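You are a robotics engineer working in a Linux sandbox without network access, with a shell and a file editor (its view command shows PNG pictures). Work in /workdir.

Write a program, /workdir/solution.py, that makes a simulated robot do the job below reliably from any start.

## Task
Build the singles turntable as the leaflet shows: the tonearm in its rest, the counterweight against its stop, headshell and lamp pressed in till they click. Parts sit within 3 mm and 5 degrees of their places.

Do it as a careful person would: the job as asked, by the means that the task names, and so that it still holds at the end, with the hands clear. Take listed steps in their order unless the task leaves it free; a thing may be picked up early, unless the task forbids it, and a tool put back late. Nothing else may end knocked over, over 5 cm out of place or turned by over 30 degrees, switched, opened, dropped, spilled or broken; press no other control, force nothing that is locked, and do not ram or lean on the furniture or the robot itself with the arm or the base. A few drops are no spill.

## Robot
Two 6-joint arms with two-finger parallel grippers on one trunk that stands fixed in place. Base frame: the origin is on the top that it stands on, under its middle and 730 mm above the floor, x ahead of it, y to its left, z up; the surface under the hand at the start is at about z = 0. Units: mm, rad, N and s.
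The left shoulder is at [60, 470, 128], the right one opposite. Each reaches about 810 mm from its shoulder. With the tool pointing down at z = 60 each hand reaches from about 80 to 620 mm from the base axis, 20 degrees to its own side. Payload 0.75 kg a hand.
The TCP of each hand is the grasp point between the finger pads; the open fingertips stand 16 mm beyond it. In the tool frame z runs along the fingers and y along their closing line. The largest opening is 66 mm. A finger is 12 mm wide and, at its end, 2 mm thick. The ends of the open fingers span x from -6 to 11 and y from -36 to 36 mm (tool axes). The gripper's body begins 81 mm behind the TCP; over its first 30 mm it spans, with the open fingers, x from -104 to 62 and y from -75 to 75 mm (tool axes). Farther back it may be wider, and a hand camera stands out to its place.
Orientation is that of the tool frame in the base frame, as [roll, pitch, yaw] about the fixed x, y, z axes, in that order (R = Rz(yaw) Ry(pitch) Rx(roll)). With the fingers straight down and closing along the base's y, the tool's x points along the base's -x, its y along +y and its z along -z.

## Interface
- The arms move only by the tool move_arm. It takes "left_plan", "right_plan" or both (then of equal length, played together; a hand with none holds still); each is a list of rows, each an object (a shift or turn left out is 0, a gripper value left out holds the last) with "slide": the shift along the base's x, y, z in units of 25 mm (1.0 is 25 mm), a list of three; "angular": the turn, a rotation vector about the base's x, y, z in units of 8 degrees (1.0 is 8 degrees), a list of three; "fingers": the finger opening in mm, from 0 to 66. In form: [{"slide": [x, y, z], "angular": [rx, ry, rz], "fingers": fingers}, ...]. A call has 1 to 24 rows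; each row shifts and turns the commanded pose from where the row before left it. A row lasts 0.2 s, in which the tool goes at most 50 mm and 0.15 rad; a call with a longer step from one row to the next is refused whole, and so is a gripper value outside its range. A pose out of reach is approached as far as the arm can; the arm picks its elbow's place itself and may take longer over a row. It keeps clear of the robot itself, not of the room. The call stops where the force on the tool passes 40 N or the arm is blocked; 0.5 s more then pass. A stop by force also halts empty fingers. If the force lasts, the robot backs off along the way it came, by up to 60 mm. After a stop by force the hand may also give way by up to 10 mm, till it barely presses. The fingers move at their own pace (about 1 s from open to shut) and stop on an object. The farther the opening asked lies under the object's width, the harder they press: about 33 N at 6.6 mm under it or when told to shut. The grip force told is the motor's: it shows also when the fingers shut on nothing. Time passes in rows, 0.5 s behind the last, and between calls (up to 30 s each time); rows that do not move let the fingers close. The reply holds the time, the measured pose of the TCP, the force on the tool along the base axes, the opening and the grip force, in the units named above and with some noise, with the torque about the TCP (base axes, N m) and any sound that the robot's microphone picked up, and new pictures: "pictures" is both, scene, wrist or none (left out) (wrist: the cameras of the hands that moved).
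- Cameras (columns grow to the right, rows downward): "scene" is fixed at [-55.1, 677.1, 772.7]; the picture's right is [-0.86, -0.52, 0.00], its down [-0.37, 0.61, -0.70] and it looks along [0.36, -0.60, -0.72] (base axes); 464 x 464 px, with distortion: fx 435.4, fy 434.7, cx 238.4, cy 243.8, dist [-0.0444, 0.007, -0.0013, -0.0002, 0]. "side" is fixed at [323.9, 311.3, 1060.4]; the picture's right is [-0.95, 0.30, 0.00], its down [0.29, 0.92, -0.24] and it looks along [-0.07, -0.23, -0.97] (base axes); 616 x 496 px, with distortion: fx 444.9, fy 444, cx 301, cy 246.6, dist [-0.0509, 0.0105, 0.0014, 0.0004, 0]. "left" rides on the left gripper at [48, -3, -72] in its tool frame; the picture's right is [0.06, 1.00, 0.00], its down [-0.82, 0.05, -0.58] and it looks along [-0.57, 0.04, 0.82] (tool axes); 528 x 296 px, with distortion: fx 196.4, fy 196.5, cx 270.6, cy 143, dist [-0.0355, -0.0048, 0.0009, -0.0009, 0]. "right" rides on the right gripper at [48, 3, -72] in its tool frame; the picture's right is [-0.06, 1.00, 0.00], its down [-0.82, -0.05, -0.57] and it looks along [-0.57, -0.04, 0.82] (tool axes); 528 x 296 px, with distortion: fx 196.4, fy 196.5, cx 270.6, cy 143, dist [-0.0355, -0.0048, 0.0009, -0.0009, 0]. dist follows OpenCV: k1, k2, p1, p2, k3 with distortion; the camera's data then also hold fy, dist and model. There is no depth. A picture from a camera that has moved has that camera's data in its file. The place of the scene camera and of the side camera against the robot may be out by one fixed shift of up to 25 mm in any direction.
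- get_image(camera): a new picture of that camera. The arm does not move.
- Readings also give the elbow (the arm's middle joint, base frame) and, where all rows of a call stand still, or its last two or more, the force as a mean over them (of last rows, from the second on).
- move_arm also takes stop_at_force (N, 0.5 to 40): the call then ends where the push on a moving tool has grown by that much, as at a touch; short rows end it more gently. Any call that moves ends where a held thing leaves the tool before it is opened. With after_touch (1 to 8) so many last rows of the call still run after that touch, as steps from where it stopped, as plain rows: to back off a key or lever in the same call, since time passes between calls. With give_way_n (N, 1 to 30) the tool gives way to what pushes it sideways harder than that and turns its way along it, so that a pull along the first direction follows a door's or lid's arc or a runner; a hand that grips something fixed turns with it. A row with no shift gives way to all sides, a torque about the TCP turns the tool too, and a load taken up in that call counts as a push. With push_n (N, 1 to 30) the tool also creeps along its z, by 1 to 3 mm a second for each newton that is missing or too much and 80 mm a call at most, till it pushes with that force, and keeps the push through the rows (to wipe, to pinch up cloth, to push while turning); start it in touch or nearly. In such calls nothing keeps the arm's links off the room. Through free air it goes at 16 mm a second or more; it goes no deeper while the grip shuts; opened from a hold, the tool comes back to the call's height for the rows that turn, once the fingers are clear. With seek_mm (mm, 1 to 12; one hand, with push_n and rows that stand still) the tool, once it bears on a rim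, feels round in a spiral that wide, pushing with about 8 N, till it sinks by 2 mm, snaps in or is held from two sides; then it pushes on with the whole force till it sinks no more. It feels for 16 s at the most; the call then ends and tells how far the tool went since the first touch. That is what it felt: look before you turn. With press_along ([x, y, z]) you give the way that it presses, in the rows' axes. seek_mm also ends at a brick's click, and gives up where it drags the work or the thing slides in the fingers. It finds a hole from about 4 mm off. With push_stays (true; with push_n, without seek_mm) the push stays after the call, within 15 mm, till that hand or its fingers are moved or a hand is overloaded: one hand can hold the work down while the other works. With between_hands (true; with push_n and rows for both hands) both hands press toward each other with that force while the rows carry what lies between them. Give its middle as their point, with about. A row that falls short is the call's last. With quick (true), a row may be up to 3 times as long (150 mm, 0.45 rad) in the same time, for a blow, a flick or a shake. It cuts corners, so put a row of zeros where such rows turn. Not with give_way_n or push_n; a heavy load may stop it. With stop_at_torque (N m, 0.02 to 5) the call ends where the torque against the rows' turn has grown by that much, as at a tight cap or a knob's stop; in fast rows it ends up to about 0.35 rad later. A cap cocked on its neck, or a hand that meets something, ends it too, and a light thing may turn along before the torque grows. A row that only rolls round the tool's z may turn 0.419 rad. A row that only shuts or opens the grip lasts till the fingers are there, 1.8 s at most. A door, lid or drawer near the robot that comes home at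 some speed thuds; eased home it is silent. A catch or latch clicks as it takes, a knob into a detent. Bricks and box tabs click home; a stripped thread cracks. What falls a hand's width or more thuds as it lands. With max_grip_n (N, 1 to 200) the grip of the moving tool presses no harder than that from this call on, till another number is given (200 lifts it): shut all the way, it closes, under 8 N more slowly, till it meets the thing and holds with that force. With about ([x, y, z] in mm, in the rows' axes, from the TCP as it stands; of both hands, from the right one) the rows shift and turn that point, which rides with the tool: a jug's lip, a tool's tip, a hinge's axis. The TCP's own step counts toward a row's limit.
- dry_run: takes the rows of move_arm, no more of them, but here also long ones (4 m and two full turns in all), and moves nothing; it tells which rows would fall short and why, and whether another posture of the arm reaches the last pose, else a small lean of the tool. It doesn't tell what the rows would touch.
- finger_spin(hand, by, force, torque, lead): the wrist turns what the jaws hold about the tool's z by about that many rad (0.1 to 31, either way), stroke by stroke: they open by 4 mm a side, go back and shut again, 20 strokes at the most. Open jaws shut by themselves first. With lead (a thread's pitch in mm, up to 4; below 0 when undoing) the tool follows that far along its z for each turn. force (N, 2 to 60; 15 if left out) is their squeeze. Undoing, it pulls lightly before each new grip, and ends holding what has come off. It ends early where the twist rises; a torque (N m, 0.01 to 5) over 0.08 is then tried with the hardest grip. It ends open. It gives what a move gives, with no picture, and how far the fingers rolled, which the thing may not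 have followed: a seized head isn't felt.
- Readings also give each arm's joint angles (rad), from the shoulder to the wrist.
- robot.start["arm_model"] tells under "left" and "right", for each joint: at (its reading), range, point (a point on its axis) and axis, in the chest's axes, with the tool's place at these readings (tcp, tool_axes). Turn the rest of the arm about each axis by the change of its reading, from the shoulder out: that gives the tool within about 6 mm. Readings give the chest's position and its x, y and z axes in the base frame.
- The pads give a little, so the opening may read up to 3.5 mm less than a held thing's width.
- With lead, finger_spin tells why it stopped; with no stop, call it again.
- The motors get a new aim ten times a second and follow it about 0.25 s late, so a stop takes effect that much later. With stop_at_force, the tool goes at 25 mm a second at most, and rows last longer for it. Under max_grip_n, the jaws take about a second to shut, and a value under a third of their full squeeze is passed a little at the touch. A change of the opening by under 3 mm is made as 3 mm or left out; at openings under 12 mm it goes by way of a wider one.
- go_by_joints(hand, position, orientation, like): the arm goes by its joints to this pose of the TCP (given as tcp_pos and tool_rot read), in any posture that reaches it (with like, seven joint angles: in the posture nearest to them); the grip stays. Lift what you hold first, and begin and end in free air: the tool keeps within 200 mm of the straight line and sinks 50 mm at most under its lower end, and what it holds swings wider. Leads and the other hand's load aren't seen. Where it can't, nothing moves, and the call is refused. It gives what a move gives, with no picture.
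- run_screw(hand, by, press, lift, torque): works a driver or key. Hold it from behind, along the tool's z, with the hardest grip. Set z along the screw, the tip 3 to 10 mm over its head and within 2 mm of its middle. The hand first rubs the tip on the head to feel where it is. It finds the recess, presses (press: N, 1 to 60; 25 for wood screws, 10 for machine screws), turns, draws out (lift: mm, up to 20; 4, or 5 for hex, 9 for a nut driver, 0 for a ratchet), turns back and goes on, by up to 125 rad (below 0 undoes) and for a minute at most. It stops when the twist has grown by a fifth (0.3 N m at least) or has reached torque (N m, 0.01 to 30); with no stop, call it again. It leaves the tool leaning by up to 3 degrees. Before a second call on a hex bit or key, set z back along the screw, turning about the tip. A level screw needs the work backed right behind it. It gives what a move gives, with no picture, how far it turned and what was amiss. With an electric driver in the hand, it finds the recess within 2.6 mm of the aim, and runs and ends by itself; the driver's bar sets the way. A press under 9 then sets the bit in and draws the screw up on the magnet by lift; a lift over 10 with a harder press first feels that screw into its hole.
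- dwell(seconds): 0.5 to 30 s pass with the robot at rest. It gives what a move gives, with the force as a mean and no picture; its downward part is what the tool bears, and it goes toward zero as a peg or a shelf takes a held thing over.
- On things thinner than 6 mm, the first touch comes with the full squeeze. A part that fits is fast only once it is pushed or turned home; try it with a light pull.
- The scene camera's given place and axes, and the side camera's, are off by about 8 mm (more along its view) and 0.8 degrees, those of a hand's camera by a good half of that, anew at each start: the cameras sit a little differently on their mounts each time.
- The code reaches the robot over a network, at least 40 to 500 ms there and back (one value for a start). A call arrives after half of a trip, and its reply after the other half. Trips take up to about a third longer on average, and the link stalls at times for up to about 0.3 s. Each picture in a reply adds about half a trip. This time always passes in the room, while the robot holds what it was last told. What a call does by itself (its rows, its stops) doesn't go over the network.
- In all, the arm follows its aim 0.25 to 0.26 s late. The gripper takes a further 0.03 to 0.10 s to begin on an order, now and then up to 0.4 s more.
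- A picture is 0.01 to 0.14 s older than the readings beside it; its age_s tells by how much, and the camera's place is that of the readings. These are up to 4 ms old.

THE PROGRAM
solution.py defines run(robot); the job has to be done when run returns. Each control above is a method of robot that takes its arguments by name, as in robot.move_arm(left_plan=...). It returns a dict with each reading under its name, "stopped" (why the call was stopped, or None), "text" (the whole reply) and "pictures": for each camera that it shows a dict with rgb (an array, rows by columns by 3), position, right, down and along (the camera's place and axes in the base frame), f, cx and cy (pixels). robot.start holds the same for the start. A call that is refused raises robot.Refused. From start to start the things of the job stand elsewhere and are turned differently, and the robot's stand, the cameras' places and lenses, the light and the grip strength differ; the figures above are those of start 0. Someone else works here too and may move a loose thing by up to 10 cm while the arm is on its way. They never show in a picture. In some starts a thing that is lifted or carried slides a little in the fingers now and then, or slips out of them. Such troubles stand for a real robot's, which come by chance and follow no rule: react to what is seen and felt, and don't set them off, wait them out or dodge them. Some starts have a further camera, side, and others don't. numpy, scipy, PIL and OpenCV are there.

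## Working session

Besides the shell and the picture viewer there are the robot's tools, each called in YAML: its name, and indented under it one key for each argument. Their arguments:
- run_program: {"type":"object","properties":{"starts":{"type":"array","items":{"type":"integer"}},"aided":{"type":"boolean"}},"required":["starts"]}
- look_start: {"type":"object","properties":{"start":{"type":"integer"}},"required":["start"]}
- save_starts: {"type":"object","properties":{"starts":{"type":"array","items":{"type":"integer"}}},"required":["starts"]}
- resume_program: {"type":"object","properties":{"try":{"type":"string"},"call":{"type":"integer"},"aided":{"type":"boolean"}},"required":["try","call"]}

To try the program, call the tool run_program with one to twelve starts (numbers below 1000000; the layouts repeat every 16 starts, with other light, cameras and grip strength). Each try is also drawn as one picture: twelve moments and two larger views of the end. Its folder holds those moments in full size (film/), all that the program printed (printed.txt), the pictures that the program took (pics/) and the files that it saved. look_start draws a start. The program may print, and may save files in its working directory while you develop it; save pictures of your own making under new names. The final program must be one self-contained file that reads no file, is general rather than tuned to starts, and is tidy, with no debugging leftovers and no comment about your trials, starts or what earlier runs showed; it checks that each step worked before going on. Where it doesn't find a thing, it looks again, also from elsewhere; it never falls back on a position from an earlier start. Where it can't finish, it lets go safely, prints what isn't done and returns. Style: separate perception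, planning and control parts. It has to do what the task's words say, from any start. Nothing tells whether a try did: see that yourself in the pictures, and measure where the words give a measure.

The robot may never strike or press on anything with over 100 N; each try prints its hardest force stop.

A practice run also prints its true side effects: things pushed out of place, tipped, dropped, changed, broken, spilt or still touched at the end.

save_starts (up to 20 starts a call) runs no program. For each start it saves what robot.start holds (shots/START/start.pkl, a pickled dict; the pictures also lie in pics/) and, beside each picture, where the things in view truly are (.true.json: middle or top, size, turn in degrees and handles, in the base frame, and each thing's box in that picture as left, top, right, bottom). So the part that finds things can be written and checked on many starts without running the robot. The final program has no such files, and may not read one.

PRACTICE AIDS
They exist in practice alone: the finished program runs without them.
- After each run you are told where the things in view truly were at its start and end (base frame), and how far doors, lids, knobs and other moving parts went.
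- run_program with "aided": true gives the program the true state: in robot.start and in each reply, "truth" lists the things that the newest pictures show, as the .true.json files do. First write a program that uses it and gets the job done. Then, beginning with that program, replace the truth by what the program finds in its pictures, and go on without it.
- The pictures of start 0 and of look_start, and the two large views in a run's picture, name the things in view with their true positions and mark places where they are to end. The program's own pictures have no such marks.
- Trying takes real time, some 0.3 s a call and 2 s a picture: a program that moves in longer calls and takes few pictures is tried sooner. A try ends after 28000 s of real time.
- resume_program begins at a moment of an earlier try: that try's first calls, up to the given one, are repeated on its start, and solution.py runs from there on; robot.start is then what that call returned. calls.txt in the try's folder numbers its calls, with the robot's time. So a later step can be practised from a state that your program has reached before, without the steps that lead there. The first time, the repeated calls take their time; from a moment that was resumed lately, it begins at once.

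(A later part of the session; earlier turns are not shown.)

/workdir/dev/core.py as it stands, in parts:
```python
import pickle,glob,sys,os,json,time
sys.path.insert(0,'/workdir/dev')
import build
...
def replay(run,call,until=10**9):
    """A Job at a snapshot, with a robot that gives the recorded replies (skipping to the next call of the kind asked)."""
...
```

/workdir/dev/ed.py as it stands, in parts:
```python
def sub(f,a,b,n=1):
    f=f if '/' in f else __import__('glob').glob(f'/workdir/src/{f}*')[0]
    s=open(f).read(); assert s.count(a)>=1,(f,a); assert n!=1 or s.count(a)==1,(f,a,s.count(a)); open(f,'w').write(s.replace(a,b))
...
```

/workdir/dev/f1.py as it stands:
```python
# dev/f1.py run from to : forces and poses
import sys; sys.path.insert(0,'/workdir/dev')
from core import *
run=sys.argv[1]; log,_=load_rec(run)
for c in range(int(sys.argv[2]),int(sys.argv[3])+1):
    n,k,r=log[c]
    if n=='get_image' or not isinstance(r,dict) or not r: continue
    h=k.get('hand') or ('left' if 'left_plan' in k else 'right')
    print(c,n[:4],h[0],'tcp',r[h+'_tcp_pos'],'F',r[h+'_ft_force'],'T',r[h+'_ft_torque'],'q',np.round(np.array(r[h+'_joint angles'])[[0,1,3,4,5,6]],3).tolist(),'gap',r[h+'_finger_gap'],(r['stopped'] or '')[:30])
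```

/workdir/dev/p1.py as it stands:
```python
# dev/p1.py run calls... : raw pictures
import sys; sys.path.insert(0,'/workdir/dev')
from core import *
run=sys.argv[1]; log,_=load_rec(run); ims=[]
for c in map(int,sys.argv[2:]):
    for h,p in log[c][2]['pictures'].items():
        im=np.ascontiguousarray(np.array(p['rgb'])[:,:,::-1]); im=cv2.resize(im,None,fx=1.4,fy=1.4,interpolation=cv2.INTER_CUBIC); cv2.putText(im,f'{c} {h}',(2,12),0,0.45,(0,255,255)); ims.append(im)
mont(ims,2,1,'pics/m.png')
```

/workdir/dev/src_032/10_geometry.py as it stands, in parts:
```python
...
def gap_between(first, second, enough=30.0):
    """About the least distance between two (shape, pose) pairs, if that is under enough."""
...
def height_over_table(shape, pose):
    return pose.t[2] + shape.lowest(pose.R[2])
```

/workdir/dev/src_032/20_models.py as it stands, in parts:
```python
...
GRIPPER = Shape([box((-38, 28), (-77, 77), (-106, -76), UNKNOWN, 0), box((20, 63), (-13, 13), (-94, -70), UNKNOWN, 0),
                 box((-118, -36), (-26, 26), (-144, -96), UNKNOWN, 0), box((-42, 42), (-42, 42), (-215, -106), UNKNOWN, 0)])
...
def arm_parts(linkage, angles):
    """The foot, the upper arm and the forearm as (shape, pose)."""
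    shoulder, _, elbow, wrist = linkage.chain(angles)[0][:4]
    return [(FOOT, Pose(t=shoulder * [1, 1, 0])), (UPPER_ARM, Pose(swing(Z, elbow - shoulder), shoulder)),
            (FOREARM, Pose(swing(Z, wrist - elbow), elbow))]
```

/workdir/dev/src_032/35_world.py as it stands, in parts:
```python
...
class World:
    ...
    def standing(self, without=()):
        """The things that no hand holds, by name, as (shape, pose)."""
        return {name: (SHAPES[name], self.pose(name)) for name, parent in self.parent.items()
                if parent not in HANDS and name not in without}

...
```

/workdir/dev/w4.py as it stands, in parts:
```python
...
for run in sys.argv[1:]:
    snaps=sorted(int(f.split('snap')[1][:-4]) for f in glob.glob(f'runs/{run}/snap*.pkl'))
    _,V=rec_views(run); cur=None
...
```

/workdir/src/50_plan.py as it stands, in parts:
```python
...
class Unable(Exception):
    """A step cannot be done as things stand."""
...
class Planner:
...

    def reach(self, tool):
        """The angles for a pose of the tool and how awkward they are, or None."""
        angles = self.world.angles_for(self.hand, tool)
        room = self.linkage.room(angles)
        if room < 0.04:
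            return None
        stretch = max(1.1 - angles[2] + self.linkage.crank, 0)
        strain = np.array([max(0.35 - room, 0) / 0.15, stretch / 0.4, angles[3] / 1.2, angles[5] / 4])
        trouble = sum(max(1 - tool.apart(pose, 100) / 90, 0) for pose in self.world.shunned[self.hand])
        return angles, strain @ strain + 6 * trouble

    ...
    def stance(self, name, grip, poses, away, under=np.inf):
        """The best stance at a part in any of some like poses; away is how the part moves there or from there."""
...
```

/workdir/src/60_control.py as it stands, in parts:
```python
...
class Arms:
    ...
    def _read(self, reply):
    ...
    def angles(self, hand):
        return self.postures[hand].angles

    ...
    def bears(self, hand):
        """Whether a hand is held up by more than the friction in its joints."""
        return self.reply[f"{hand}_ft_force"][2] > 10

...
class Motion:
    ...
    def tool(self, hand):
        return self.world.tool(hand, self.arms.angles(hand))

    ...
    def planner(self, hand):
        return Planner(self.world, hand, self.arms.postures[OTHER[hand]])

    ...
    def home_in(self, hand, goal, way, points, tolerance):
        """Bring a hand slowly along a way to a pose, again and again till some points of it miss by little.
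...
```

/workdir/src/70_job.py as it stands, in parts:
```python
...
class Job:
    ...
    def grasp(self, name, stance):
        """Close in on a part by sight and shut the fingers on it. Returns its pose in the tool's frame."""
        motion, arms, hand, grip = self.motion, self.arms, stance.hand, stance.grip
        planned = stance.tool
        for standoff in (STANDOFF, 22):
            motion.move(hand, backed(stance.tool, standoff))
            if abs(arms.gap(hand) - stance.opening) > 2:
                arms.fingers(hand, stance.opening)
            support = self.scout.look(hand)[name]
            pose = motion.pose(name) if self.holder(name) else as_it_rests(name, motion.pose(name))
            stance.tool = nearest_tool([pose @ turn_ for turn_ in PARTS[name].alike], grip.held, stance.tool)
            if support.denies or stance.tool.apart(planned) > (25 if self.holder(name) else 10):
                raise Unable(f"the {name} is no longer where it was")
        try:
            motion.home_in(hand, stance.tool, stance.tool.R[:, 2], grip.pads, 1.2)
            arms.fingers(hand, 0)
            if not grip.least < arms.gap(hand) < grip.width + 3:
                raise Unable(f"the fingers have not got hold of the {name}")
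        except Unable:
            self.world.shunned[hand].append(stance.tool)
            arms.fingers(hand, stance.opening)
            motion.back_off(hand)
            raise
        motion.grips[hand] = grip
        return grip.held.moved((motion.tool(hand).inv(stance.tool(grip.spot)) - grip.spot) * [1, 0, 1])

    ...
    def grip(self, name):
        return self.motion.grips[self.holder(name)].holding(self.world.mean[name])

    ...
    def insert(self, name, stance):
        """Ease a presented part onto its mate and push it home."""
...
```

View /workdir/pics/m.png

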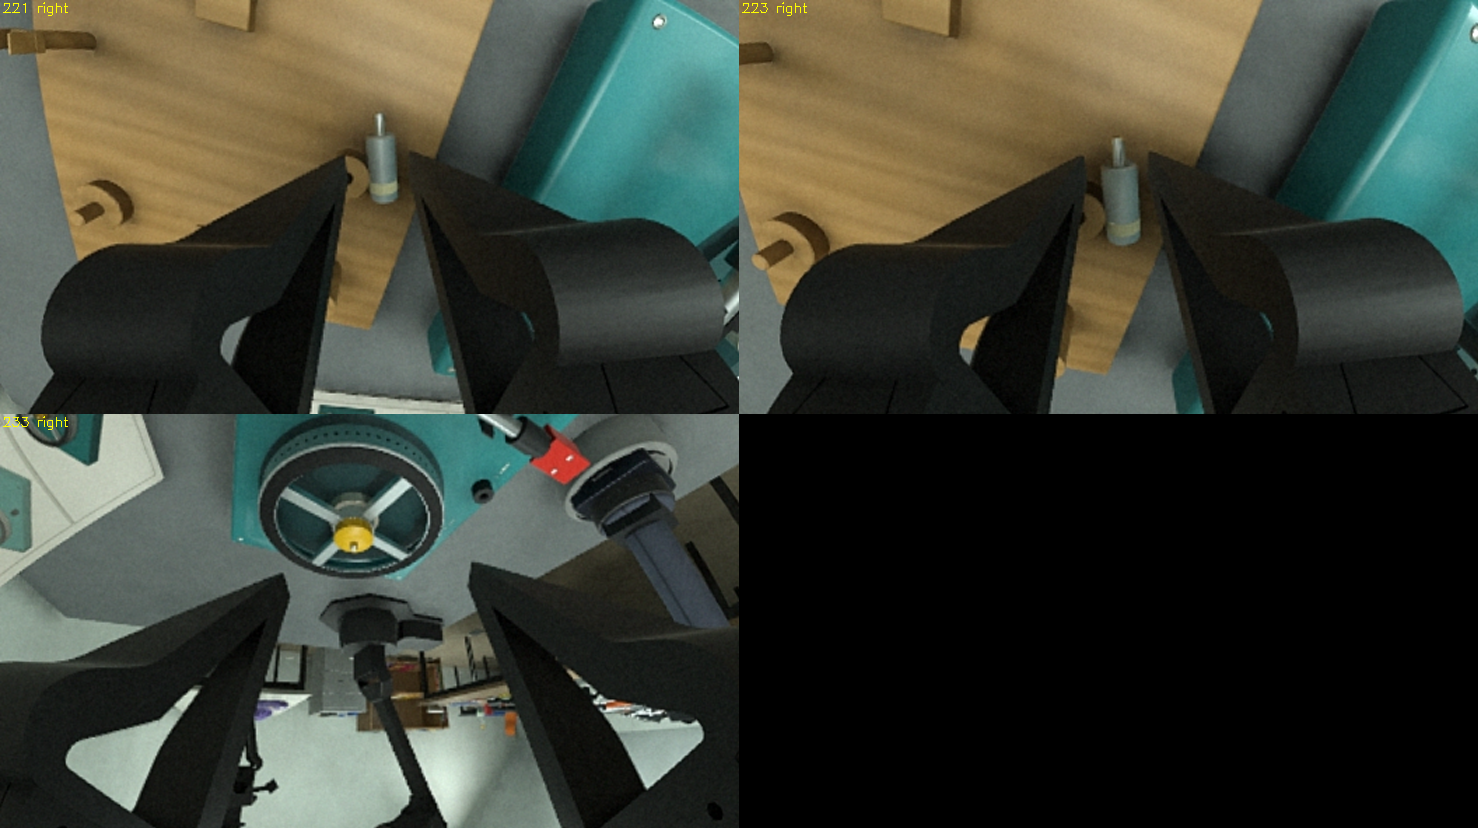

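run_program:
  starts: [172,173,174,175,176,177,178,179,180,181,182,183]
  aided: true

```text
start 172: the program ran to its end; ended at 1050 s after 410 calls; force stops 0; side effects: none; picture: runs/034_start172/film.png
truly, at the start (base frame, mm): spoked platter middle [355.0, 379.0, 12.0], turned -16.0 degrees; spindle hub middle [403.0, -351.0, 39.0], turned 94.0 degrees; tonearm middle [386.0, -263.0, 45.0], turned -85.0 degrees; centre adapter middle [207.0, -106.0, 8.0], turned -178.0 degrees; counterweight middle [432.0, -190.0, 32.0], turned -85.0 degrees; headshell middle [291.0, -202.0, 35.0], turned -85.0 degrees; stylus lamp middle [330.0, -124.0, 23.0], turned -34.0 degrees; turntable plinth middle [325.0, 100.0, 54.0], turned -90.0 degrees; parts board middle [362.0, -190.0, 31.0], turned -85.0 degrees; turntable leaflet middle [609.0, 170.0, 133.0], turned -93.0 degrees
truly, at the end (base frame, mm): spoked platter middle [330.0, 140.0, 66.0], turned -59.0 degrees; spindle hub middle [330.0, 140.0, 61.0], turned -131.0 degrees; tonearm middle [358.0, -5.0, 91.0], turned -90.0 degrees; centre adapter middle [330.0, 140.0, 86.0], turned -177.0 degrees; counterweight middle [427.0, -5.0, 101.0], turned -90.0 degrees; headshell middle [253.0, -5.0, 97.0], turned -90.0 degrees; stylus lamp middle [228.0, 65.0, 71.0], turned -27.0 degrees; parts board middle [362.0, -190.0, 31.0], turned -85.0 degrees; turntable plinth middle [325.0, 100.0, 54.0], turned -90.0 degrees
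Trouble: the right hand does not come to rest where it should.
Trouble: the weight has slipped out of the fingers.
Trouble: the right hand does not come to rest where it should.
The turntable is built.

start 173: the program ran to its end; ended at 676 s after 300 calls; force stops 0; side effects: none; picture: runs/034_start173/film.png
truly, at the start (base frame, mm): spoked platter middle [224.0, 260.0, 12.0], turned -115.0 degrees; spindle hub middle [336.0, -559.0, 39.0], turned 90.0 degrees; tonearm middle [342.0, -480.0, 45.0], turned -90.0 degrees; centre adapter middle [173.0, -313.0, 8.0], turned 59.0 degrees; counterweight middle [395.0, -411.0, 32.0], turned -90.0 degrees; headshell middle [254.0, -410.0, 35.0], turned -90.0 degrees; stylus lamp middle [308.0, -396.0, 24.0], turned -31.0 degrees; parts board middle [325.0, -405.0, 31.0], turned -90.0 degrees; turntable plinth middle [325.0, -100.0, 54.0], turned -90.0 degrees; turntable leaflet middle [632.0, -124.0, 133.0], turned -86.0 degrees
truly, at the end (base frame, mm): spoked platter middle [330.0, -60.0, 66.0], turned -150.0 degrees; spindle hub middle [330.0, -60.0, 61.0], turned 147.0 degrees; tonearm middle [357.0, -205.0, 91.0], turned -90.0 degrees; centre adapter middle [329.0, -60.0, 86.0], turned 90.0 degrees; counterweight middle [426.0, -205.0, 101.0], turned -90.0 degrees; headshell middle [253.0, -204.0, 97.0], turned -90.0 degrees; stylus lamp middle [228.0, -135.0, 71.0], turned 128.0 degrees; parts board middle [325.0, -405.0, 31.0], turned -90.0 degrees; turntable plinth middle [325.0, -100.0, 54.0], turned -90.0 degrees
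Trouble: the platter has slipped out of the fingers.
The turntable is built.

start 174: the program ran to its end; ended at 827 s after 336 calls; force stops 0; side effects: none; picture: runs/034_start174/film.png
truly, at the start (base frame, mm): spoked platter middle [339.0, 394.0, 12.0], turned -47.0 degrees; spindle hub middle [510.0, -81.0, 25.0], turned 108.0 degrees; tonearm middle [428.0, -276.0, 45.0], turned -70.0 degrees; centre adapter middle [401.0, -343.0, 8.0], turned 102.0 degrees; counterweight middle [454.0, -193.0, 32.0], turned -70.0 degrees; headshell middle [321.0, -240.0, 35.0], turned -70.0 degrees; stylus lamp middle [358.0, -125.0, 24.0], turned -46.0 degrees; turntable plinth middle [325.0, 100.0, 54.0], turned -90.0 degrees; parts board middle [387.0, -211.0, 31.0], turned -70.0 degrees; turntable leaflet middle [670.0, 113.0, 133.0], turned -89.0 degrees
truly, at the end (base frame, mm): spoked platter middle [330.0, 140.0, 66.0], turned -45.0 degrees; spindle hub middle [330.0, 140.0, 61.0], turned -126.0 degrees; tonearm middle [357.0, -5.0, 91.0], turned -90.0 degrees; centre adapter middle [330.0, 141.0, 86.0], turned 45.0 degrees; counterweight middle [426.0, -5.0, 101.0], turned -90.0 degrees; headshell middle [253.0, -6.0, 97.0], turned -90.0 degrees; stylus lamp middle [228.0, 65.0, 71.0], turned 133.0 degrees; parts board middle [387.0, -211.0, 31.0], turned -70.0 degrees; turntable plinth middle [325.0, 100.0, 54.0], turned -90.0 degrees
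The turntable is built.

start 175: the program ran to its end; ended at 921 s after 339 calls; force stops 0; side effects: none; picture: runs/034_start175/film.png
truly, at the start (base frame, mm): spoked platter middle [283.0, 293.0, 12.0], turned 163.0 degrees; spindle hub middle [328.0, -243.0, 41.0], turned -152.0 degrees; tonearm middle [364.0, -416.0, 45.0], turned -77.0 degrees; centre adapter middle [440.0, -224.0, 16.0], turned -149.0 degrees; counterweight middle [400.0, -337.0, 32.0], turned -77.0 degrees; headshell middle [261.0, -368.0, 35.0], turned -77.0 degrees; stylus lamp middle [216.0, -240.0, 7.0], turned -49.0 degrees; parts board middle [330.0, -347.0, 31.0], turned -77.0 degrees
truly, at the end (base frame, mm): spoked platter middle [280.0, 41.0, 66.0], turned 120.0 degrees; spindle hub middle [280.0, 40.0, 61.0], turned 75.0 degrees; tonearm middle [307.0, -105.0, 91.0], turned -90.0 degrees; centre adapter middle [280.0, 40.0, 86.0], turned -104.0 degrees; counterweight middle [376.0, -105.0, 101.0], turned -90.0 degrees; headshell middle [203.0, -106.0, 97.0], turned -90.0 degrees; stylus lamp middle [178.0, -35.0, 71.0], turned 72.0 degrees; parts board middle [330.0, -347.0, 31.0], turned -77.0 degrees
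Trouble: the lamp has shifted in the fingers.
The turntable is built.

start 176: the program ran to its end; ended at 721 s after 308 calls; force stops 0; side effects: none; picture: runs/034_start176/film.png
truly, at the start (base frame, mm): spoked platter middle [340.0, 432.0, 12.0], turned 85.0 degrees; spindle hub middle [498.0, -243.0, 39.0], turned -92.0 degrees; tonearm middle [376.0, -308.0, 45.0], turned -78.0 degrees; centre adapter middle [159.0, -10.0, 8.0], turned 97.0 degrees; counterweight middle [413.0, -229.0, 32.0], turned -78.0 degrees; headshell middle [274.0, -258.0, 35.0], turned -78.0 degrees; stylus lamp middle [320.0, -232.0, 24.0], turned 74.0 degrees; turntable plinth middle [325.0, 100.0, 54.0], turned -90.0 degrees; parts board middle [343.0, -238.0, 31.0], turned -78.0 degrees; turntable leaflet middle [599.0, 160.0, 133.0], turned -96.0 degrees
truly, at the end (base frame, mm): spoked platter middle [329.0, 139.0, 66.0], turned 45.0 degrees; spindle hub middle [329.0, 140.0, 61.0], turned -32.0 degrees; tonearm middle [357.0, -5.0, 91.0], turned -90.0 degrees; centre adapter middle [330.0, 140.0, 86.0], turned 82.0 degrees; counterweight middle [426.0, -6.0, 101.0], turned 90.0 degrees; headshell middle [253.0, -4.0, 97.0], turned -90.0 degrees; stylus lamp middle [228.0, 65.0, 71.0], turned -72.0 degrees; parts board middle [343.0, -238.0, 31.0], turned -78.0 degrees; turntable plinth middle [325.0, 100.0, 54.0], turned -90.0 degrees
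The turntable is built.

start 177: the program ran to its end; ended at 786 s after 346 calls; force stops 0; side effects: none; picture: runs/034_start177/film.png
truly, at the start (base frame, mm): spoked platter middle [295.0, 387.0, 12.0], turned -83.0 degrees; spindle hub middle [89.0, -98.0, 39.0], turned 179.0 degrees; tonearm middle [242.0, -280.0, 45.0], turned -90.0 degrees; centre adapter middle [237.0, -346.0, 8.0], turned -163.0 degrees; counterweight middle [295.0, -211.0, 32.0], turned -90.0 degrees; headshell middle [154.0, -210.0, 35.0], turned -90.0 degrees; stylus lamp middle [206.0, -124.0, 24.0], turned -90.0 degrees; turntable plinth middle [225.0, 100.0, 54.0], turned -90.0 degrees; parts board middle [225.0, -205.0, 31.0], turned -90.0 degrees; turntable leaflet middle [537.0, 23.0, 133.0], turned -83.0 degrees
truly, at the end (base frame, mm): spoked platter middle [230.0, 141.0, 66.0], turned -149.0 degrees; spindle hub middle [230.0, 140.0, 61.0], turned 169.0 degrees; tonearm middle [257.0, -5.0, 91.0], turned -90.0 degrees; centre adapter middle [230.0, 140.0, 86.0], turned 154.0 degrees; counterweight middle [326.0, -5.0, 101.0], turned -90.0 degrees; headshell middle [153.0, -4.0, 97.0], turned -90.0 degrees; stylus lamp middle [128.0, 65.0, 71.0], turned -62.0 degrees; parts board middle [225.0, -205.0, 31.0], turned -90.0 degrees; turntable plinth middle [225.0, 100.0, 54.0], turned -90.0 degrees
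Trouble: the weight does not seem to sit right.
The turntable is built.

start 178: the program ran to its end; ended at 764 s after 294 calls; force stops 0; side effects: none; picture: runs/034_start178/film.png
truly, at the start (base frame, mm): spoked platter middle [155.0, 270.0, 12.0], turned -92.0 degrees; spindle hub middle [442.0, -92.0, 39.0], turned 60.0 degrees; tonearm middle [324.0, -465.0, 45.0], turned -84.0 degrees; centre adapter middle [319.0, -230.0, 8.0], turned -167.0 degrees; counterweight middle [369.0, -391.0, 32.0], turned -84.0 degrees; headshell middle [228.0, -405.0, 35.0], turned -84.0 degrees; stylus lamp middle [268.0, -314.0, 23.0], turned -73.0 degrees; parts board middle [299.0, -393.0, 31.0], turned -84.0 degrees; turntable plinth middle [275.0, -50.0, 54.0], turned -90.0 degrees
truly, at the end (base frame, mm): spoked platter middle [280.0, -10.0, 66.0], turned -120.0 degrees; spindle hub middle [280.0, -10.0, 61.0], turned 105.0 degrees; tonearm middle [307.0, -155.0, 91.0], turned -90.0 degrees; centre adapter middle [280.0, -10.0, 86.0], turned 76.0 degrees; counterweight middle [376.0, -155.0, 101.0], turned -90.0 degrees; headshell middle [203.0, -156.0, 97.0], turned -90.0 degrees; stylus lamp middle [178.0, -85.0, 71.0], turned -177.0 degrees; parts board middle [299.0, -393.0, 31.0], turned -84.0 degrees
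The turntable is built.

start 179: the program ran to its end; ended at 863 s after 365 calls; force stops 0; side effects: none; picture: runs/034_start179/film.png
truly, at the start (base frame, mm): spoked platter middle [247.0, 395.0, 12.0], turned -104.0 degrees; spindle hub middle [495.0, 38.0, 39.0], turned -77.0 degrees; tonearm middle [333.0, -307.0, 45.0], turned -86.0 degrees; centre adapter middle [482.0, -122.0, 8.0], turned -91.0 degrees; counterweight middle [381.0, -234.0, 32.0], turned -86.0 degrees; headshell middle [240.0, -243.0, 35.0], turned -86.0 degrees; stylus lamp middle [270.0, -79.0, 8.0], turned -171.0 degrees; turntable plinth middle [325.0, 100.0, 54.0], turned -90.0 degrees; parts board middle [311.0, -233.0, 31.0], turned -86.0 degrees; turntable leaflet middle [664.0, 54.0, 133.0], turned -92.0 degrees
truly, at the end (base frame, mm): spoked platter middle [329.0, 140.0, 66.0], turned -150.0 degrees; spindle hub middle [330.0, 140.0, 61.0], turned 46.0 degrees; tonearm middle [356.0, -6.0, 91.0], turned -91.0 degrees; centre adapter middle [329.0, 140.0, 86.0], turned -76.0 degrees; counterweight middle [425.0, -6.0, 101.0], turned 89.0 degrees; headshell middle [252.0, -4.0, 97.0], turned -91.0 degrees; stylus lamp middle [227.0, 65.0, 71.0], turned -71.0 degrees; parts board middle [311.0, -233.0, 31.0], turned -86.0 degrees; turntable plinth middle [324.0, 99.0, 54.0], turned -90.0 degrees
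Trouble: the weight has shifted in the fingers.
The turntable is built.

start 180: the program ran to its end; ended at 913 s after 346 calls; force stops 0; side effects: none; picture: runs/034_start180/film.png
truly, at the start (base frame, mm): spoked platter middle [334.0, 333.0, 12.0], turned -16.0 degrees; spindle hub middle [358.0, -218.0, 55.0], turned 4.0 degrees; tonearm middle [341.0, -366.0, 45.0], turned -98.0 degrees; centre adapter middle [216.0, -185.0, 17.0], turned -43.0 degrees; counterweight middle [402.0, -305.0, 32.0], turned -98.0 degrees; headshell middle [262.0, -285.0, 35.0], turned -98.0 degrees; stylus lamp middle [291.0, -246.0, 24.0], turned -144.0 degrees; turntable plinth middle [275.0, 50.0, 54.0], turned -90.0 degrees; parts board middle [334.0, -290.0, 31.0], turned -98.0 degrees; turntable leaflet middle [615.0, 52.0, 133.0], turned -91.0 degrees
truly, at the end (base frame, mm): spoked platter middle [281.0, 90.0, 66.0], turned -59.0 degrees; spindle hub middle [280.0, 90.0, 61.0], turned 33.0 degrees; tonearm middle [307.0, -55.0, 91.0], turned -90.0 degrees; centre adapter middle [280.0, 90.0, 86.0], turned -163.0 degrees; counterweight middle [376.0, -55.0, 101.0], turned -90.0 degrees; headshell middle [203.0, -54.0, 97.0], turned -90.0 degrees; stylus lamp middle [178.0, 15.0, 71.0], turned -100.0 degrees; parts board middle [334.0, -290.0, 31.0], turned -98.0 degrees
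The turntable is built.

start 181: the program ran to its end; ended at 742 s after 292 calls; force stops 0; side effects: none; picture: runs/034_start181/film.png
truly, at the start (base frame, mm): spoked platter middle [289.0, 458.0, 12.0], turned -6.0 degrees; spindle hub middle [164.0, -204.0, 39.0], turned -75.0 degrees; tonearm middle [428.0, -312.0, 45.0], turned -79.0 degrees; centre adapter middle [282.0, -331.0, 18.0], turned -10.0 degrees; counterweight middle [466.0, -234.0, 32.0], turned -79.0 degrees; headshell middle [327.0, -259.0, 35.0], turned -79.0 degrees; stylus lamp middle [352.0, -196.0, 24.0], turned 23.0 degrees; turntable plinth middle [325.0, 100.0, 54.0], turned -90.0 degrees; parts board middle [397.0, -241.0, 31.0], turned -79.0 degrees; turntable leaflet middle [605.0, 133.0, 133.0], turned -95.0 degrees
truly, at the end (base frame, mm): spoked platter middle [330.0, 140.0, 66.0], turned -45.0 degrees; spindle hub middle [330.0, 140.0, 61.0], turned 160.0 degrees; tonearm middle [357.0, -5.0, 91.0], turned -90.0 degrees; centre adapter middle [330.0, 140.0, 86.0], turned -151.0 degrees; counterweight middle [426.0, -5.0, 101.0], turned 90.0 degrees; headshell middle [253.0, -4.0, 97.0], turned -90.0 degrees; stylus lamp middle [228.0, 65.0, 71.0], turned -145.0 degrees; parts board middle [397.0, -241.0, 31.0], turned -79.0 degrees; turntable plinth middle [325.0, 100.0, 54.0], turned -90.0 degrees
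The turntable is built.

start 182: the program ran to its end; ended at 1078 s after 433 calls; force stops 0; side effects: none; picture: runs/034_start182/film.png
truly, at the start (base frame, mm): spoked platter middle [212.0, 316.0, 12.0], turned 175.0 degrees; spindle hub middle [330.0, -145.0, 39.0], turned 84.0 degrees; tonearm middle [190.0, -322.0, 45.0], turned -97.0 degrees; centre adapter middle [440.0, -221.0, 8.0], turned 130.0 degrees; counterweight middle [250.0, -259.0, 32.0], turned -97.0 degrees; headshell middle [110.0, -242.0, 35.0], turned -97.0 degrees; stylus lamp middle [140.0, -150.0, 24.0], turned -22.0 degrees; turntable plinth middle [275.0, 50.0, 54.0], turned -90.0 degrees; parts board middle [181.0, -245.0, 31.0], turned -97.0 degrees; turntable leaflet middle [573.0, 126.0, 133.0], turned -95.0 degrees
truly, at the end (base frame, mm): spoked platter middle [280.0, 91.0, 66.0], turned 120.0 degrees; spindle hub middle [280.0, 90.0, 61.0], turned -117.0 degrees; tonearm middle [307.0, -55.0, 91.0], turned -90.0 degrees; centre adapter middle [280.0, 90.0, 86.0], turned 10.0 degrees; counterweight middle [376.0, -55.0, 101.0], turned -90.0 degrees; headshell middle [203.0, -54.0, 97.0], turned -90.0 degrees; stylus lamp middle [178.0, 15.0, 71.0], turned -64.0 degrees; parts board middle [181.0, -245.0, 31.0], turned -97.0 degrees
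Trouble: the hub has slipped out of the fingers.
Trouble: the platter has slipped out of the fingers.
The turntable is built.

start 183: the program ran to its end; ended at 769 s after 314 calls; force stops 0; side effects: none; picture: runs/034_start183/film.png
truly, at the start (base frame, mm): spoked platter middle [239.0, 385.0, 12.0], turned 81.0 degrees; spindle hub middle [112.0, -300.0, 39.0], turned 65.0 degrees; tonearm middle [302.0, -349.0, 45.0], turned -77.0 degrees; centre adapter middle [391.0, -233.0, 17.0], turned 174.0 degrees; counterweight middle [338.0, -269.0, 32.0], turned -77.0 degrees; headshell middle [200.0, -301.0, 35.0], turned -77.0 degrees; stylus lamp middle [209.0, -175.0, 21.0], turned 106.0 degrees; turntable plinth middle [275.0, 50.0, 54.0], turned -90.0 degrees; turntable leaflet middle [544.0, 35.0, 133.0], turned -86.0 degrees; parts board middle [268.0, -280.0, 31.0], turned -77.0 degrees
truly, at the end (base frame, mm): spoked platter middle [280.0, 91.0, 66.0], turned 30.0 degrees; spindle hub middle [280.0, 90.0, 61.0], turned -128.0 degrees; tonearm middle [307.0, -55.0, 91.0], turned -90.0 degrees; centre adapter middle [280.0, 91.0, 86.0], turned -90.0 degrees; counterweight middle [376.0, -55.0, 101.0], turned -90.0 degrees; headshell middle [203.0, -54.0, 97.0], turned -90.0 degrees; stylus lamp middle [178.0, 15.0, 71.0], turned 95.0 degrees; parts board middle [268.0, -280.0, 31.0], turned -77.0 degrees
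The turntable is built.
```

```bash
cd /workdir; export OMP_NUM_THREADS=1 OPENBLAS_NUM_THREADS=1; for r in 172 175 177 179; do echo == $r; grep -B7 "UNABLE" runs/034_start$r/notes.txt | cut -c1-260 | sed -E 's/(plin|boar|plat|hub|leaf|head|adap)[0-9]+\/[0-9]+ //g; s/  +/ /g; s/\[ /[/g; s/ yaw.*//' | grep -v "=track [a-z]* *$"; done
```

```text
== 172
 41 =look right | held [22. -0. 42.5] ax [-28.1 0. -49.9] gap 48.0 | hub at [324.8 144.6 99.2] tilt 1.2 true-est [3.2 -2.6 -1.2] tilt 2
 43 =look right | held [22. 0. 42.6] ax [-28.1 -0.1 -49.9] gap 48.0 | hub at [326.6 144. 100.5] tilt 0.5 true-est [3.4 -3. -1.5] tilt 1
 46 =home_in right 1.43 
 46 =present hub aside 0.4 short 28.6 tilt 0.1 
 46 insert hub (453s)
 48 =press right 4N aside 0.6 short 25.4 tilt 1.1 gap 48.0 
 49 =look right | held [22.2 -0. 42.5] ax [-28.3 0. -49.8] gap 48.0 | hub at [326.7 142.6 87.2] tilt 1.0 true-est [3.3 -3.6 -1.2] tilt 2
 57 UNABLE home_in right : the right hand does not come to rest where it should
--
 207 =home_in right 1.16 
 208 =grasp weight [1.5 0. 6.1] gap 30.9 
 210 =look right weig72/102 | held [1.3 0.1 6.7] ax [56.7 -0.5 8.4] gap 30.9 | weight at [429.7 -188.9 74.2] tilt 87.9 true-est [2.3 -1.1 -1.2] tilt 90
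 210 =take weight weight at [429.7 -188.9 74.2] tilt 87.9 true-est [2.3 -1.1 -1.2] tilt 90
 210 =make_ready weight <right w31.5 d8 lean17 op50 c1.4> 
 210 present weight (888s)
 211 >> row 4 (right hand): the held thing left the tool 
 213 UNABLE present weight : the weight has slipped out of the fingers
--
 226 =sits weight False aside 195.9 short 7.1 tilt 87.0 weight at [439. -182.2 29.8] tilt 5.8 true-est [2. -0.8 0.2] tilt 10
 226 take weight (932s)
 226 =choose_grip weight <right w31.5 d13 lean50 op50 c6.5> 35s
 226 grasp weight (967s)
 229 =look right weig75/66 
 231 =look right weig77/85 
 233 UNABLE home_in right : the right hand does not come to rest where it should
== 175
 266 =look_across lamp lamp at [183.3 -40. 100.4] tilt 0.9 true-est [-4.3 2. -1.4] tilt 1
 268 =look left tone72/10 lamp70/107 | held [17.7 -0. 47.3] ax [-22.9 0.1 -52.5] gap 13.5 | lamp at [181.7 -36. 90.8] tilt 2.0 true-est [-4.7 1. -0.8] tilt 1
 272 =home_in left 0.57 7s
 272 =present lamp aside 0.4 short 13.3 tilt 0.1 
 272 insert lamp (1226s)
 274 =press left 4N aside 2.5 short 8.3 tilt 0.9 gap 13.5 
 275 =look left lamp76/101 | held [20.7 0.1 45. ] ax [-26.8 -0.2 -50.6] gap 13.5 | lamp at [182.8 -36.7 80.4] tilt 3.6 true-est [-3.8 0.7 -1.4] tilt 3
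 275 UNABLE insert lamp : the lamp has shifted in the fingers
== 177
 206 =press right 4N aside 1.5 short 1.5 tilt 0.7 gap 30.6 
 207 =advance right aside 0.5 short 0.7 tilt 0.4 F[11.9, 14.4, -1.7] 
 208 =look right tone71/82 weig64/77 | held [1.1 0. 5.7] ax [-57.3 -0. 2.3] gap 30.6 | weight at [324.9 -5.7 102.4] tilt 89.2 true-est [1.1 -0.3 -0.4] tilt 92
 208 =glide weight aside 0.5 short 1.0 tilt 0.3 
 208 release weight (894s)
 211 =look right tone71/55 weig58/46 
 211 UNABLE release weight : the weight does not seem to sit right
== 179
 210 =home_in right 0.63 
 212 =press right 4N aside 3.9 short 26.0 tilt 4.8 gap 30.2 
 213 =track tonearm [70.2 -105.5 72.9] 
 213 =look right tone73/112 weig61/111 | held [2.7 0. 5.6] ax [57.1 0.6 4.2] gap 30.2 | weight at [453.4 -8.8 103.3] tilt 84.5 true-est [-2.4 -0.2 -0.3] tilt 87
 215 =home_in right 0.85 
 217 =press right 4N aside 3.2 short 30.8 tilt 4.3 gap 29.4 
 218 =look right tone69/112 weig61/110 | held [2.5 0. 3.7] ax [57.2 0.4 2.9] gap 29.4 | weight at [455.8 -9.1 107.6] tilt 83.5 true-est [-1.8 0.1 0.4] tilt 86
 218 UNABLE glide weight : the weight has shifted in the fingers
```

```bash
cd /workdir && export OMP_NUM_THREADS=1 OPENBLAS_NUM_THREADS=1; python dev/f1.py 034_start172 43 58 | cut -c1-150;  python dev/f1.py 034_start172 229 236 | cut -c1-150; python dev/p1.py 034_start172 226 229 231 41
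```

```text
44 move r tcp [327.6, 143.1, 99.7] F [0.4, 2.5, 3.1] T [-0.15, 0.12, 0.02] q [1.18, 0.881, 0.689, -0.079, 1.049, 0.101] gap 48.0 
45 move r tcp [326.7, 142.2, 97.1] F [1.8, 3.8, 2.5] T [-0.21, 0.04, -0.01] q [1.18, 0.883, 0.695, -0.073, 1.049, 0.101] gap 48.0 
46 move r tcp [327.0, 143.3, 98.9] F [8.6, 18.7, 1.3] T [-0.2, 0.1, -0.01] q [1.18, 0.881, 0.693, -0.077, 1.047, 0.094] gap 48.0 
47 move r tcp [326.6, 142.6, 95.6] F [5.0, 9.5, 6.0] T [-0.42, 0.19, -0.02] q [1.18, 0.853, 0.763, -0.08, 0.983, 0.098] gap 48.0 
48 go_b r tcp [326.6, 142.6, 95.7] F [2.3, 3.6, 0.7] T [-0.1, -0.04, 0.05] q [1.18, 0.853, 0.764, -0.08, 0.983, 0.098] gap 48.0 
50 move r tcp [327.2, 144.5, 106.1] F [7.0, 16.1, 0.9] T [-0.23, 0.13, 0.02] q [1.18, 0.88, 0.675, -0.077, 1.058, 0.094] gap 48.0 
51 move r tcp [327.5, 145.7, 105.9] F [6.2, 15.3, 0.9] T [-0.16, 0.15, 0.0] q [1.18, 0.885, 0.667, -0.075, 1.059, 0.094] gap 48.0 
52 move r tcp [327.7, 145.4, 106.3] F [5.1, 12.2, 2.0] T [-0.18, 0.01, 0.01] q [1.18, 0.885, 0.665, -0.077, 1.061, 0.099] gap 48.0 
53 move r tcp [327.3, 144.6, 103.6] F [5.7, 11.5, 1.7] T [-0.18, 0.15, 0.02] q [1.18, 0.885, 0.674, -0.079, 1.058, 0.099] gap 48.0 
54 move r tcp [328.1, 145.2, 105.2] F [5.2, 9.8, 1.8] T [-0.17, 0.11, 0.01] q [1.18, 0.888, 0.66, -0.079, 1.065, 0.099] gap 48.0 
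55 move r tcp [326.8, 143.6, 98.7] F [2.0, 4.4, -1.0] T [-0.13, 0.0, 0.03] q [1.182, 0.89, 0.677, -0.079, 1.059, 0.098] gap 48.0 
56 move r tcp [327.4, 145.4, 108.8] F [2.8, 8.5, 2.4] T [-0.21, 0.13, -0.04] q [1.182, 0.888, 0.649, -0.077, 1.077, 0.098] gap 48.0 
57 move r tcp [327.0, 145.9, 104.6] F [3.7, 7.9, 1.6] T [-0.23, 0.01, 0.04] q [1.182, 0.89, 0.661, -0.075, 1.063, 0.098] gap 48.0 
58 move r tcp [327.4, 146.2, 114.5] F [-3.5, -9.9, -2.0] T [0.21, -0.08, -0.05] q [1.182, 0.895, 0.616, -0.073, 1.101, 0.098] gap 48.0 
230 move r tcp [460.3, -205.7, 37.7] F [12.5, 3.4, -3.9] T [-0.02, 0.13, 0.14] q [0.255, 0.805, 1.279, 0.888, 1.588, 0.834] gap 50.1 
232 move r tcp [459.6, -202.1, 37.3] F [11.2, -6.8, 16.5] T [-2.47, -1.35, -0.2] q [0.255, 0.803, 1.297, 0.913, 1.573, 0.82] gap 50.1 
233 go_b r tcp [459.7, -202.2, 37.6] F [1.8, 0.4, 1.2] T [-0.47, -0.31, 0.03] q [0.255, 0.801, 1.299, 0.913, 1.571, 0.822] gap 50.1 
234 move r tcp [459.6, -202.2, 37.6] F [1.0, 0.5, 0.4] T [0.06, 0.0, 0.0] q [0.255, 0.801, 1.299, 0.913, 1.571, 0.822] gap 50.1 
235 move r tcp [487.7, -240.7, 66.4] F [-12.5, -1.7, 1.4] T [0.08, -0.13, -0.15] q [0.173, 0.815, 1.161, 0.878, 1.703, 0.866] gap 50.1 
236 move r tcp [380.6, -45.4, 138.3] F [9.9, 6.3, -1.2] T [0.0, 0.12, 0.14] q [0.658, 0.525, 1.309, 0.819, 1.278, 1.424] gap 50.1 
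```

View /workdir/pics/m.png

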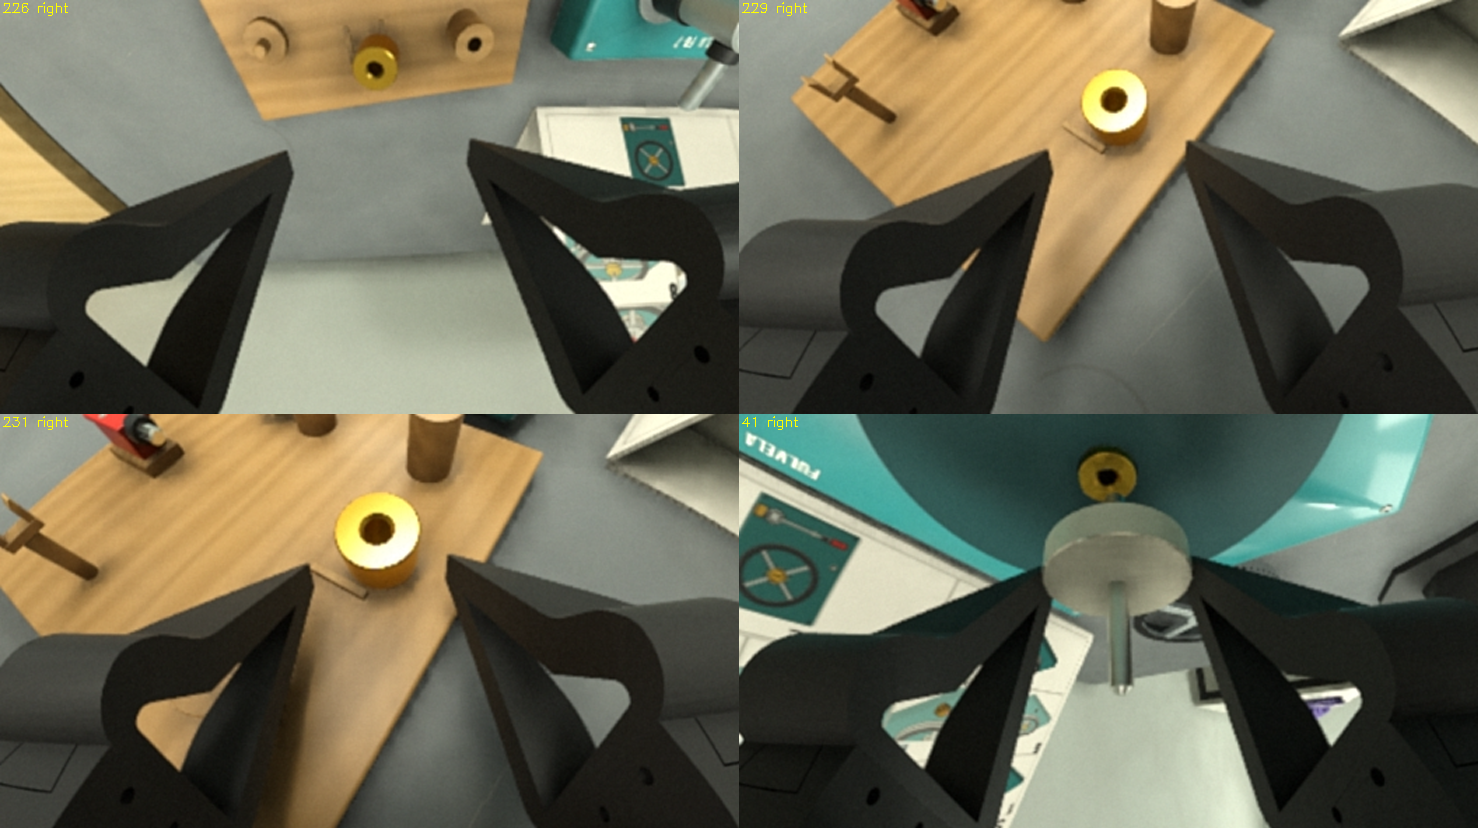

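```bash
cd /workdir && export OMP_NUM_THREADS=1 OPENBLAS_NUM_THREADS=1; sed -n '/^WIDEST/,$p' src/20_models.py | head -60; cat > dev/w7.py <<'E'
import sys; sys.path.insert(0,'/workdir/dev')
from core import *
run,call=sys.argv[1],int(sys.argv[2])
snaps=sorted(int(f.split('snap')[1][:-4]) for f in glob.glob(f'runs/{run}/snap*.pkl'))
J,_=replay(run,min(s for s in snaps if s>=call)); J.arms._read(J.log[call][2]); h=sys.argv[3]; W=J.world
T=J.motion.tool(h); print(T.t,T.R, 'read',J.arms.told[h].t)
for s in GRIPPER.solids:
    c=T(s.corners) if hasattr(s,'corners') else None
    if c is not None: print(c[c[:,2].argmin()], s.corners[c[:,2].argmin()])
print('height',height_over_table(GRIPPER,T))
for n,th in W.standing().items(): print(n,round(gap_between((GRIPPER,T),th,80),1),end='; ')
for p in arm_parts(W.linkages[h],J.arms.angles(h)): print(height_over_table(*p),[ (n,round(gap_between(p,th,60),1)) for n,th in W.standing().items() if gap_between(p,th,60)<60])
r=J.log[call][2]; print(r[h+'_ft_force'],r[h+'_ft_torque'])
E
python dev/w7.py 034_start172 232 right
```

```text
WIDEST = 66.0

# The robot: each finger in the tool's frame when shut, the gripper's body, the fingers' span, the mast and an arm.
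FINGERS = [Shape([
    Hull([(x, side * y, 16) for x in (-2.72, 7.1) for y in (0, 1.67)]
         + [(x, side * y, -60) for x in (-30.39, 22.22) for y in (7.74, 35.26)], FINGER),
    rod(side * Y, (12, 0, -50), 4, 36, 14, UNKNOWN, 0),
    box((-22, 22), (side * 8, side * 38), (-81, -57), UNKNOWN, 0)]) for side in (-1, 1)]
GRIPPER = Shape([box((-38, 28), (-77, 77), (-106, -76), UNKNOWN, 0), box((20, 63), (-13, 13), (-94, -70), UNKNOWN, 0),
                 box((-118, -36), (-26, 26), (-144, -96), UNKNOWN, 0), box((-42, 42), (-42, 42), (-215, -106), UNKNOWN, 0)])
SPAN = Shape([Hull([(x, y, 18) for x in (-5, 9) for y in (-37, 37)]
                   + [(x, y, -81) for x in (-34, 28) for y in (-72, 72)], UNKNOWN, 0)])
MAST = Shape([rod(Z, ORIGIN, 0, 75, 62, UNKNOWN, 0), rod(Z, ORIGIN, 75, 900, 36, UNKNOWN, 0)])
FOOT = Shape([rod(Z, ORIGIN, 0, 25, 125, UNKNOWN, 0), rod(Z, ORIGIN, 25, 160, 96, UNKNOWN, 0)])
UPPER_ARM = Shape([rod(Z, ORIGIN, 0, 306, 60, UNKNOWN, 0)])
FOREARM = Shape([rod(Z, ORIGIN, 0, 300, 45, UNKNOWN, 0, 40)])


def finger_parts(tool, opening):
    return [(finger, tool @ Pose(t=side * opening / 2 * Y)) for side, finger in zip((-1, 1), FINGERS)]


def arm_parts(linkage, angles):
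    """The foot, the upper arm and the forearm as (shape, pose)."""
    shoulder, _, elbow, wrist = linkage.chain(angles)[0][:4]
    return [(FOOT, Pose(t=shoulder * [1, 1, 0])), (UPPER_ARM, Pose(swing(Z, elbow - shoulder), shoulder)),
            (FOREARM, Pose(swing(Z, wrist - elbow), elbow))]
[ 456.86 -203.29   40.59] [[-0.35  0.78 -0.52]
 [ 0.39  0.62  0.68]
 [ 0.85  0.04 -0.52]] read [ 459.6 -202.1   37.3]
[ 449.16 -317.62   44.78] [-38. -77. -76.]
[ 475.79 -251.26   93.6 ] [ 20. -13. -70.]
[ 527.38 -330.47  -11.06] [-118.  -26.  -96.]
[ 493.4  -317.8    58.34] [ -42.  -42. -106.]
height -11.058477764942026
board 22.9; headshell 80.0; leaflet 80.0; lamp 80.0; hub 80.0; platter 80.0; adapter 80.0; tonearm 80.0; plinth 80.0; weight 80.0; 0.0 []
77.59490748437545 []
108.08835422187104 []
[11.2, -6.8, 16.5] [-2.47, -1.35, -0.2]
```

```bash
cd /workdir && export OMP_NUM_THREADS=1 OPENBLAS_NUM_THREADS=1; sed -n '/^def gap_between/,/^$/p;/^def height_over_table/,/^$/p;/    def apart/,/^$/p' src/10_geometry.py; python - <<'E'
import sys; sys.path.insert(0,'dev')
from ed import *
sub('50','''    def reach(self, tool):
''','''    def strikes(self, tool):
        """Whether the gripper's body would meet the table or a thing."""
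        body = GRIPPER, tool
        return height_over_table(*body) < 0 or any(gap_between(body, thing, 1) < 0 for thing in self.things.values())

    def reach(self, tool):
''')
sub('70','''        try:
            motion.home_in(hand, stance.tool, stance.tool.R[:, 2], grip.pads, 1.2)
''','''        try:
            if motion.planner(hand).strikes(stance.tool):
                raise Unable(f"there is no room to take the {name} as planned")
            motion.home_in(hand, stance.tool, stance.tool.R[:, 2], grip.pads, 1.2)
''')
E
python dev/build.py dev/trace.py
```

```text
    def apart(self, other, lever=30):
        """How far two poses differ, in mm, with the turn between them taken at so long a lever."""
        return float(np.linalg.norm(self.step_to(other) * np.repeat([1, lever], 3)))

def gap_between(first, second, enough=30.0):
    """About the least distance between two (shape, pose) pairs, if that is under enough."""
    least = enough
    apart = np.linalg.norm(first[1](first[0].centre) - second[1](second[0].centre))
    if apart < first[0].reach + second[0].reach + enough:
        for (shape, pose), (other, other_pose) in ((first, second), (second, first)):
            points = (pose.inv @ other_pose)(other.points)
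            points = points[np.all((points > shape.low - least) & (points < shape.high + least), 1)]
            if len(points):
                least = min(least, shape.distance(points).min())
    return float(least)

def height_over_table(shape, pose):
    return pose.t[2] + shape.lowest(pose.R[2])
```

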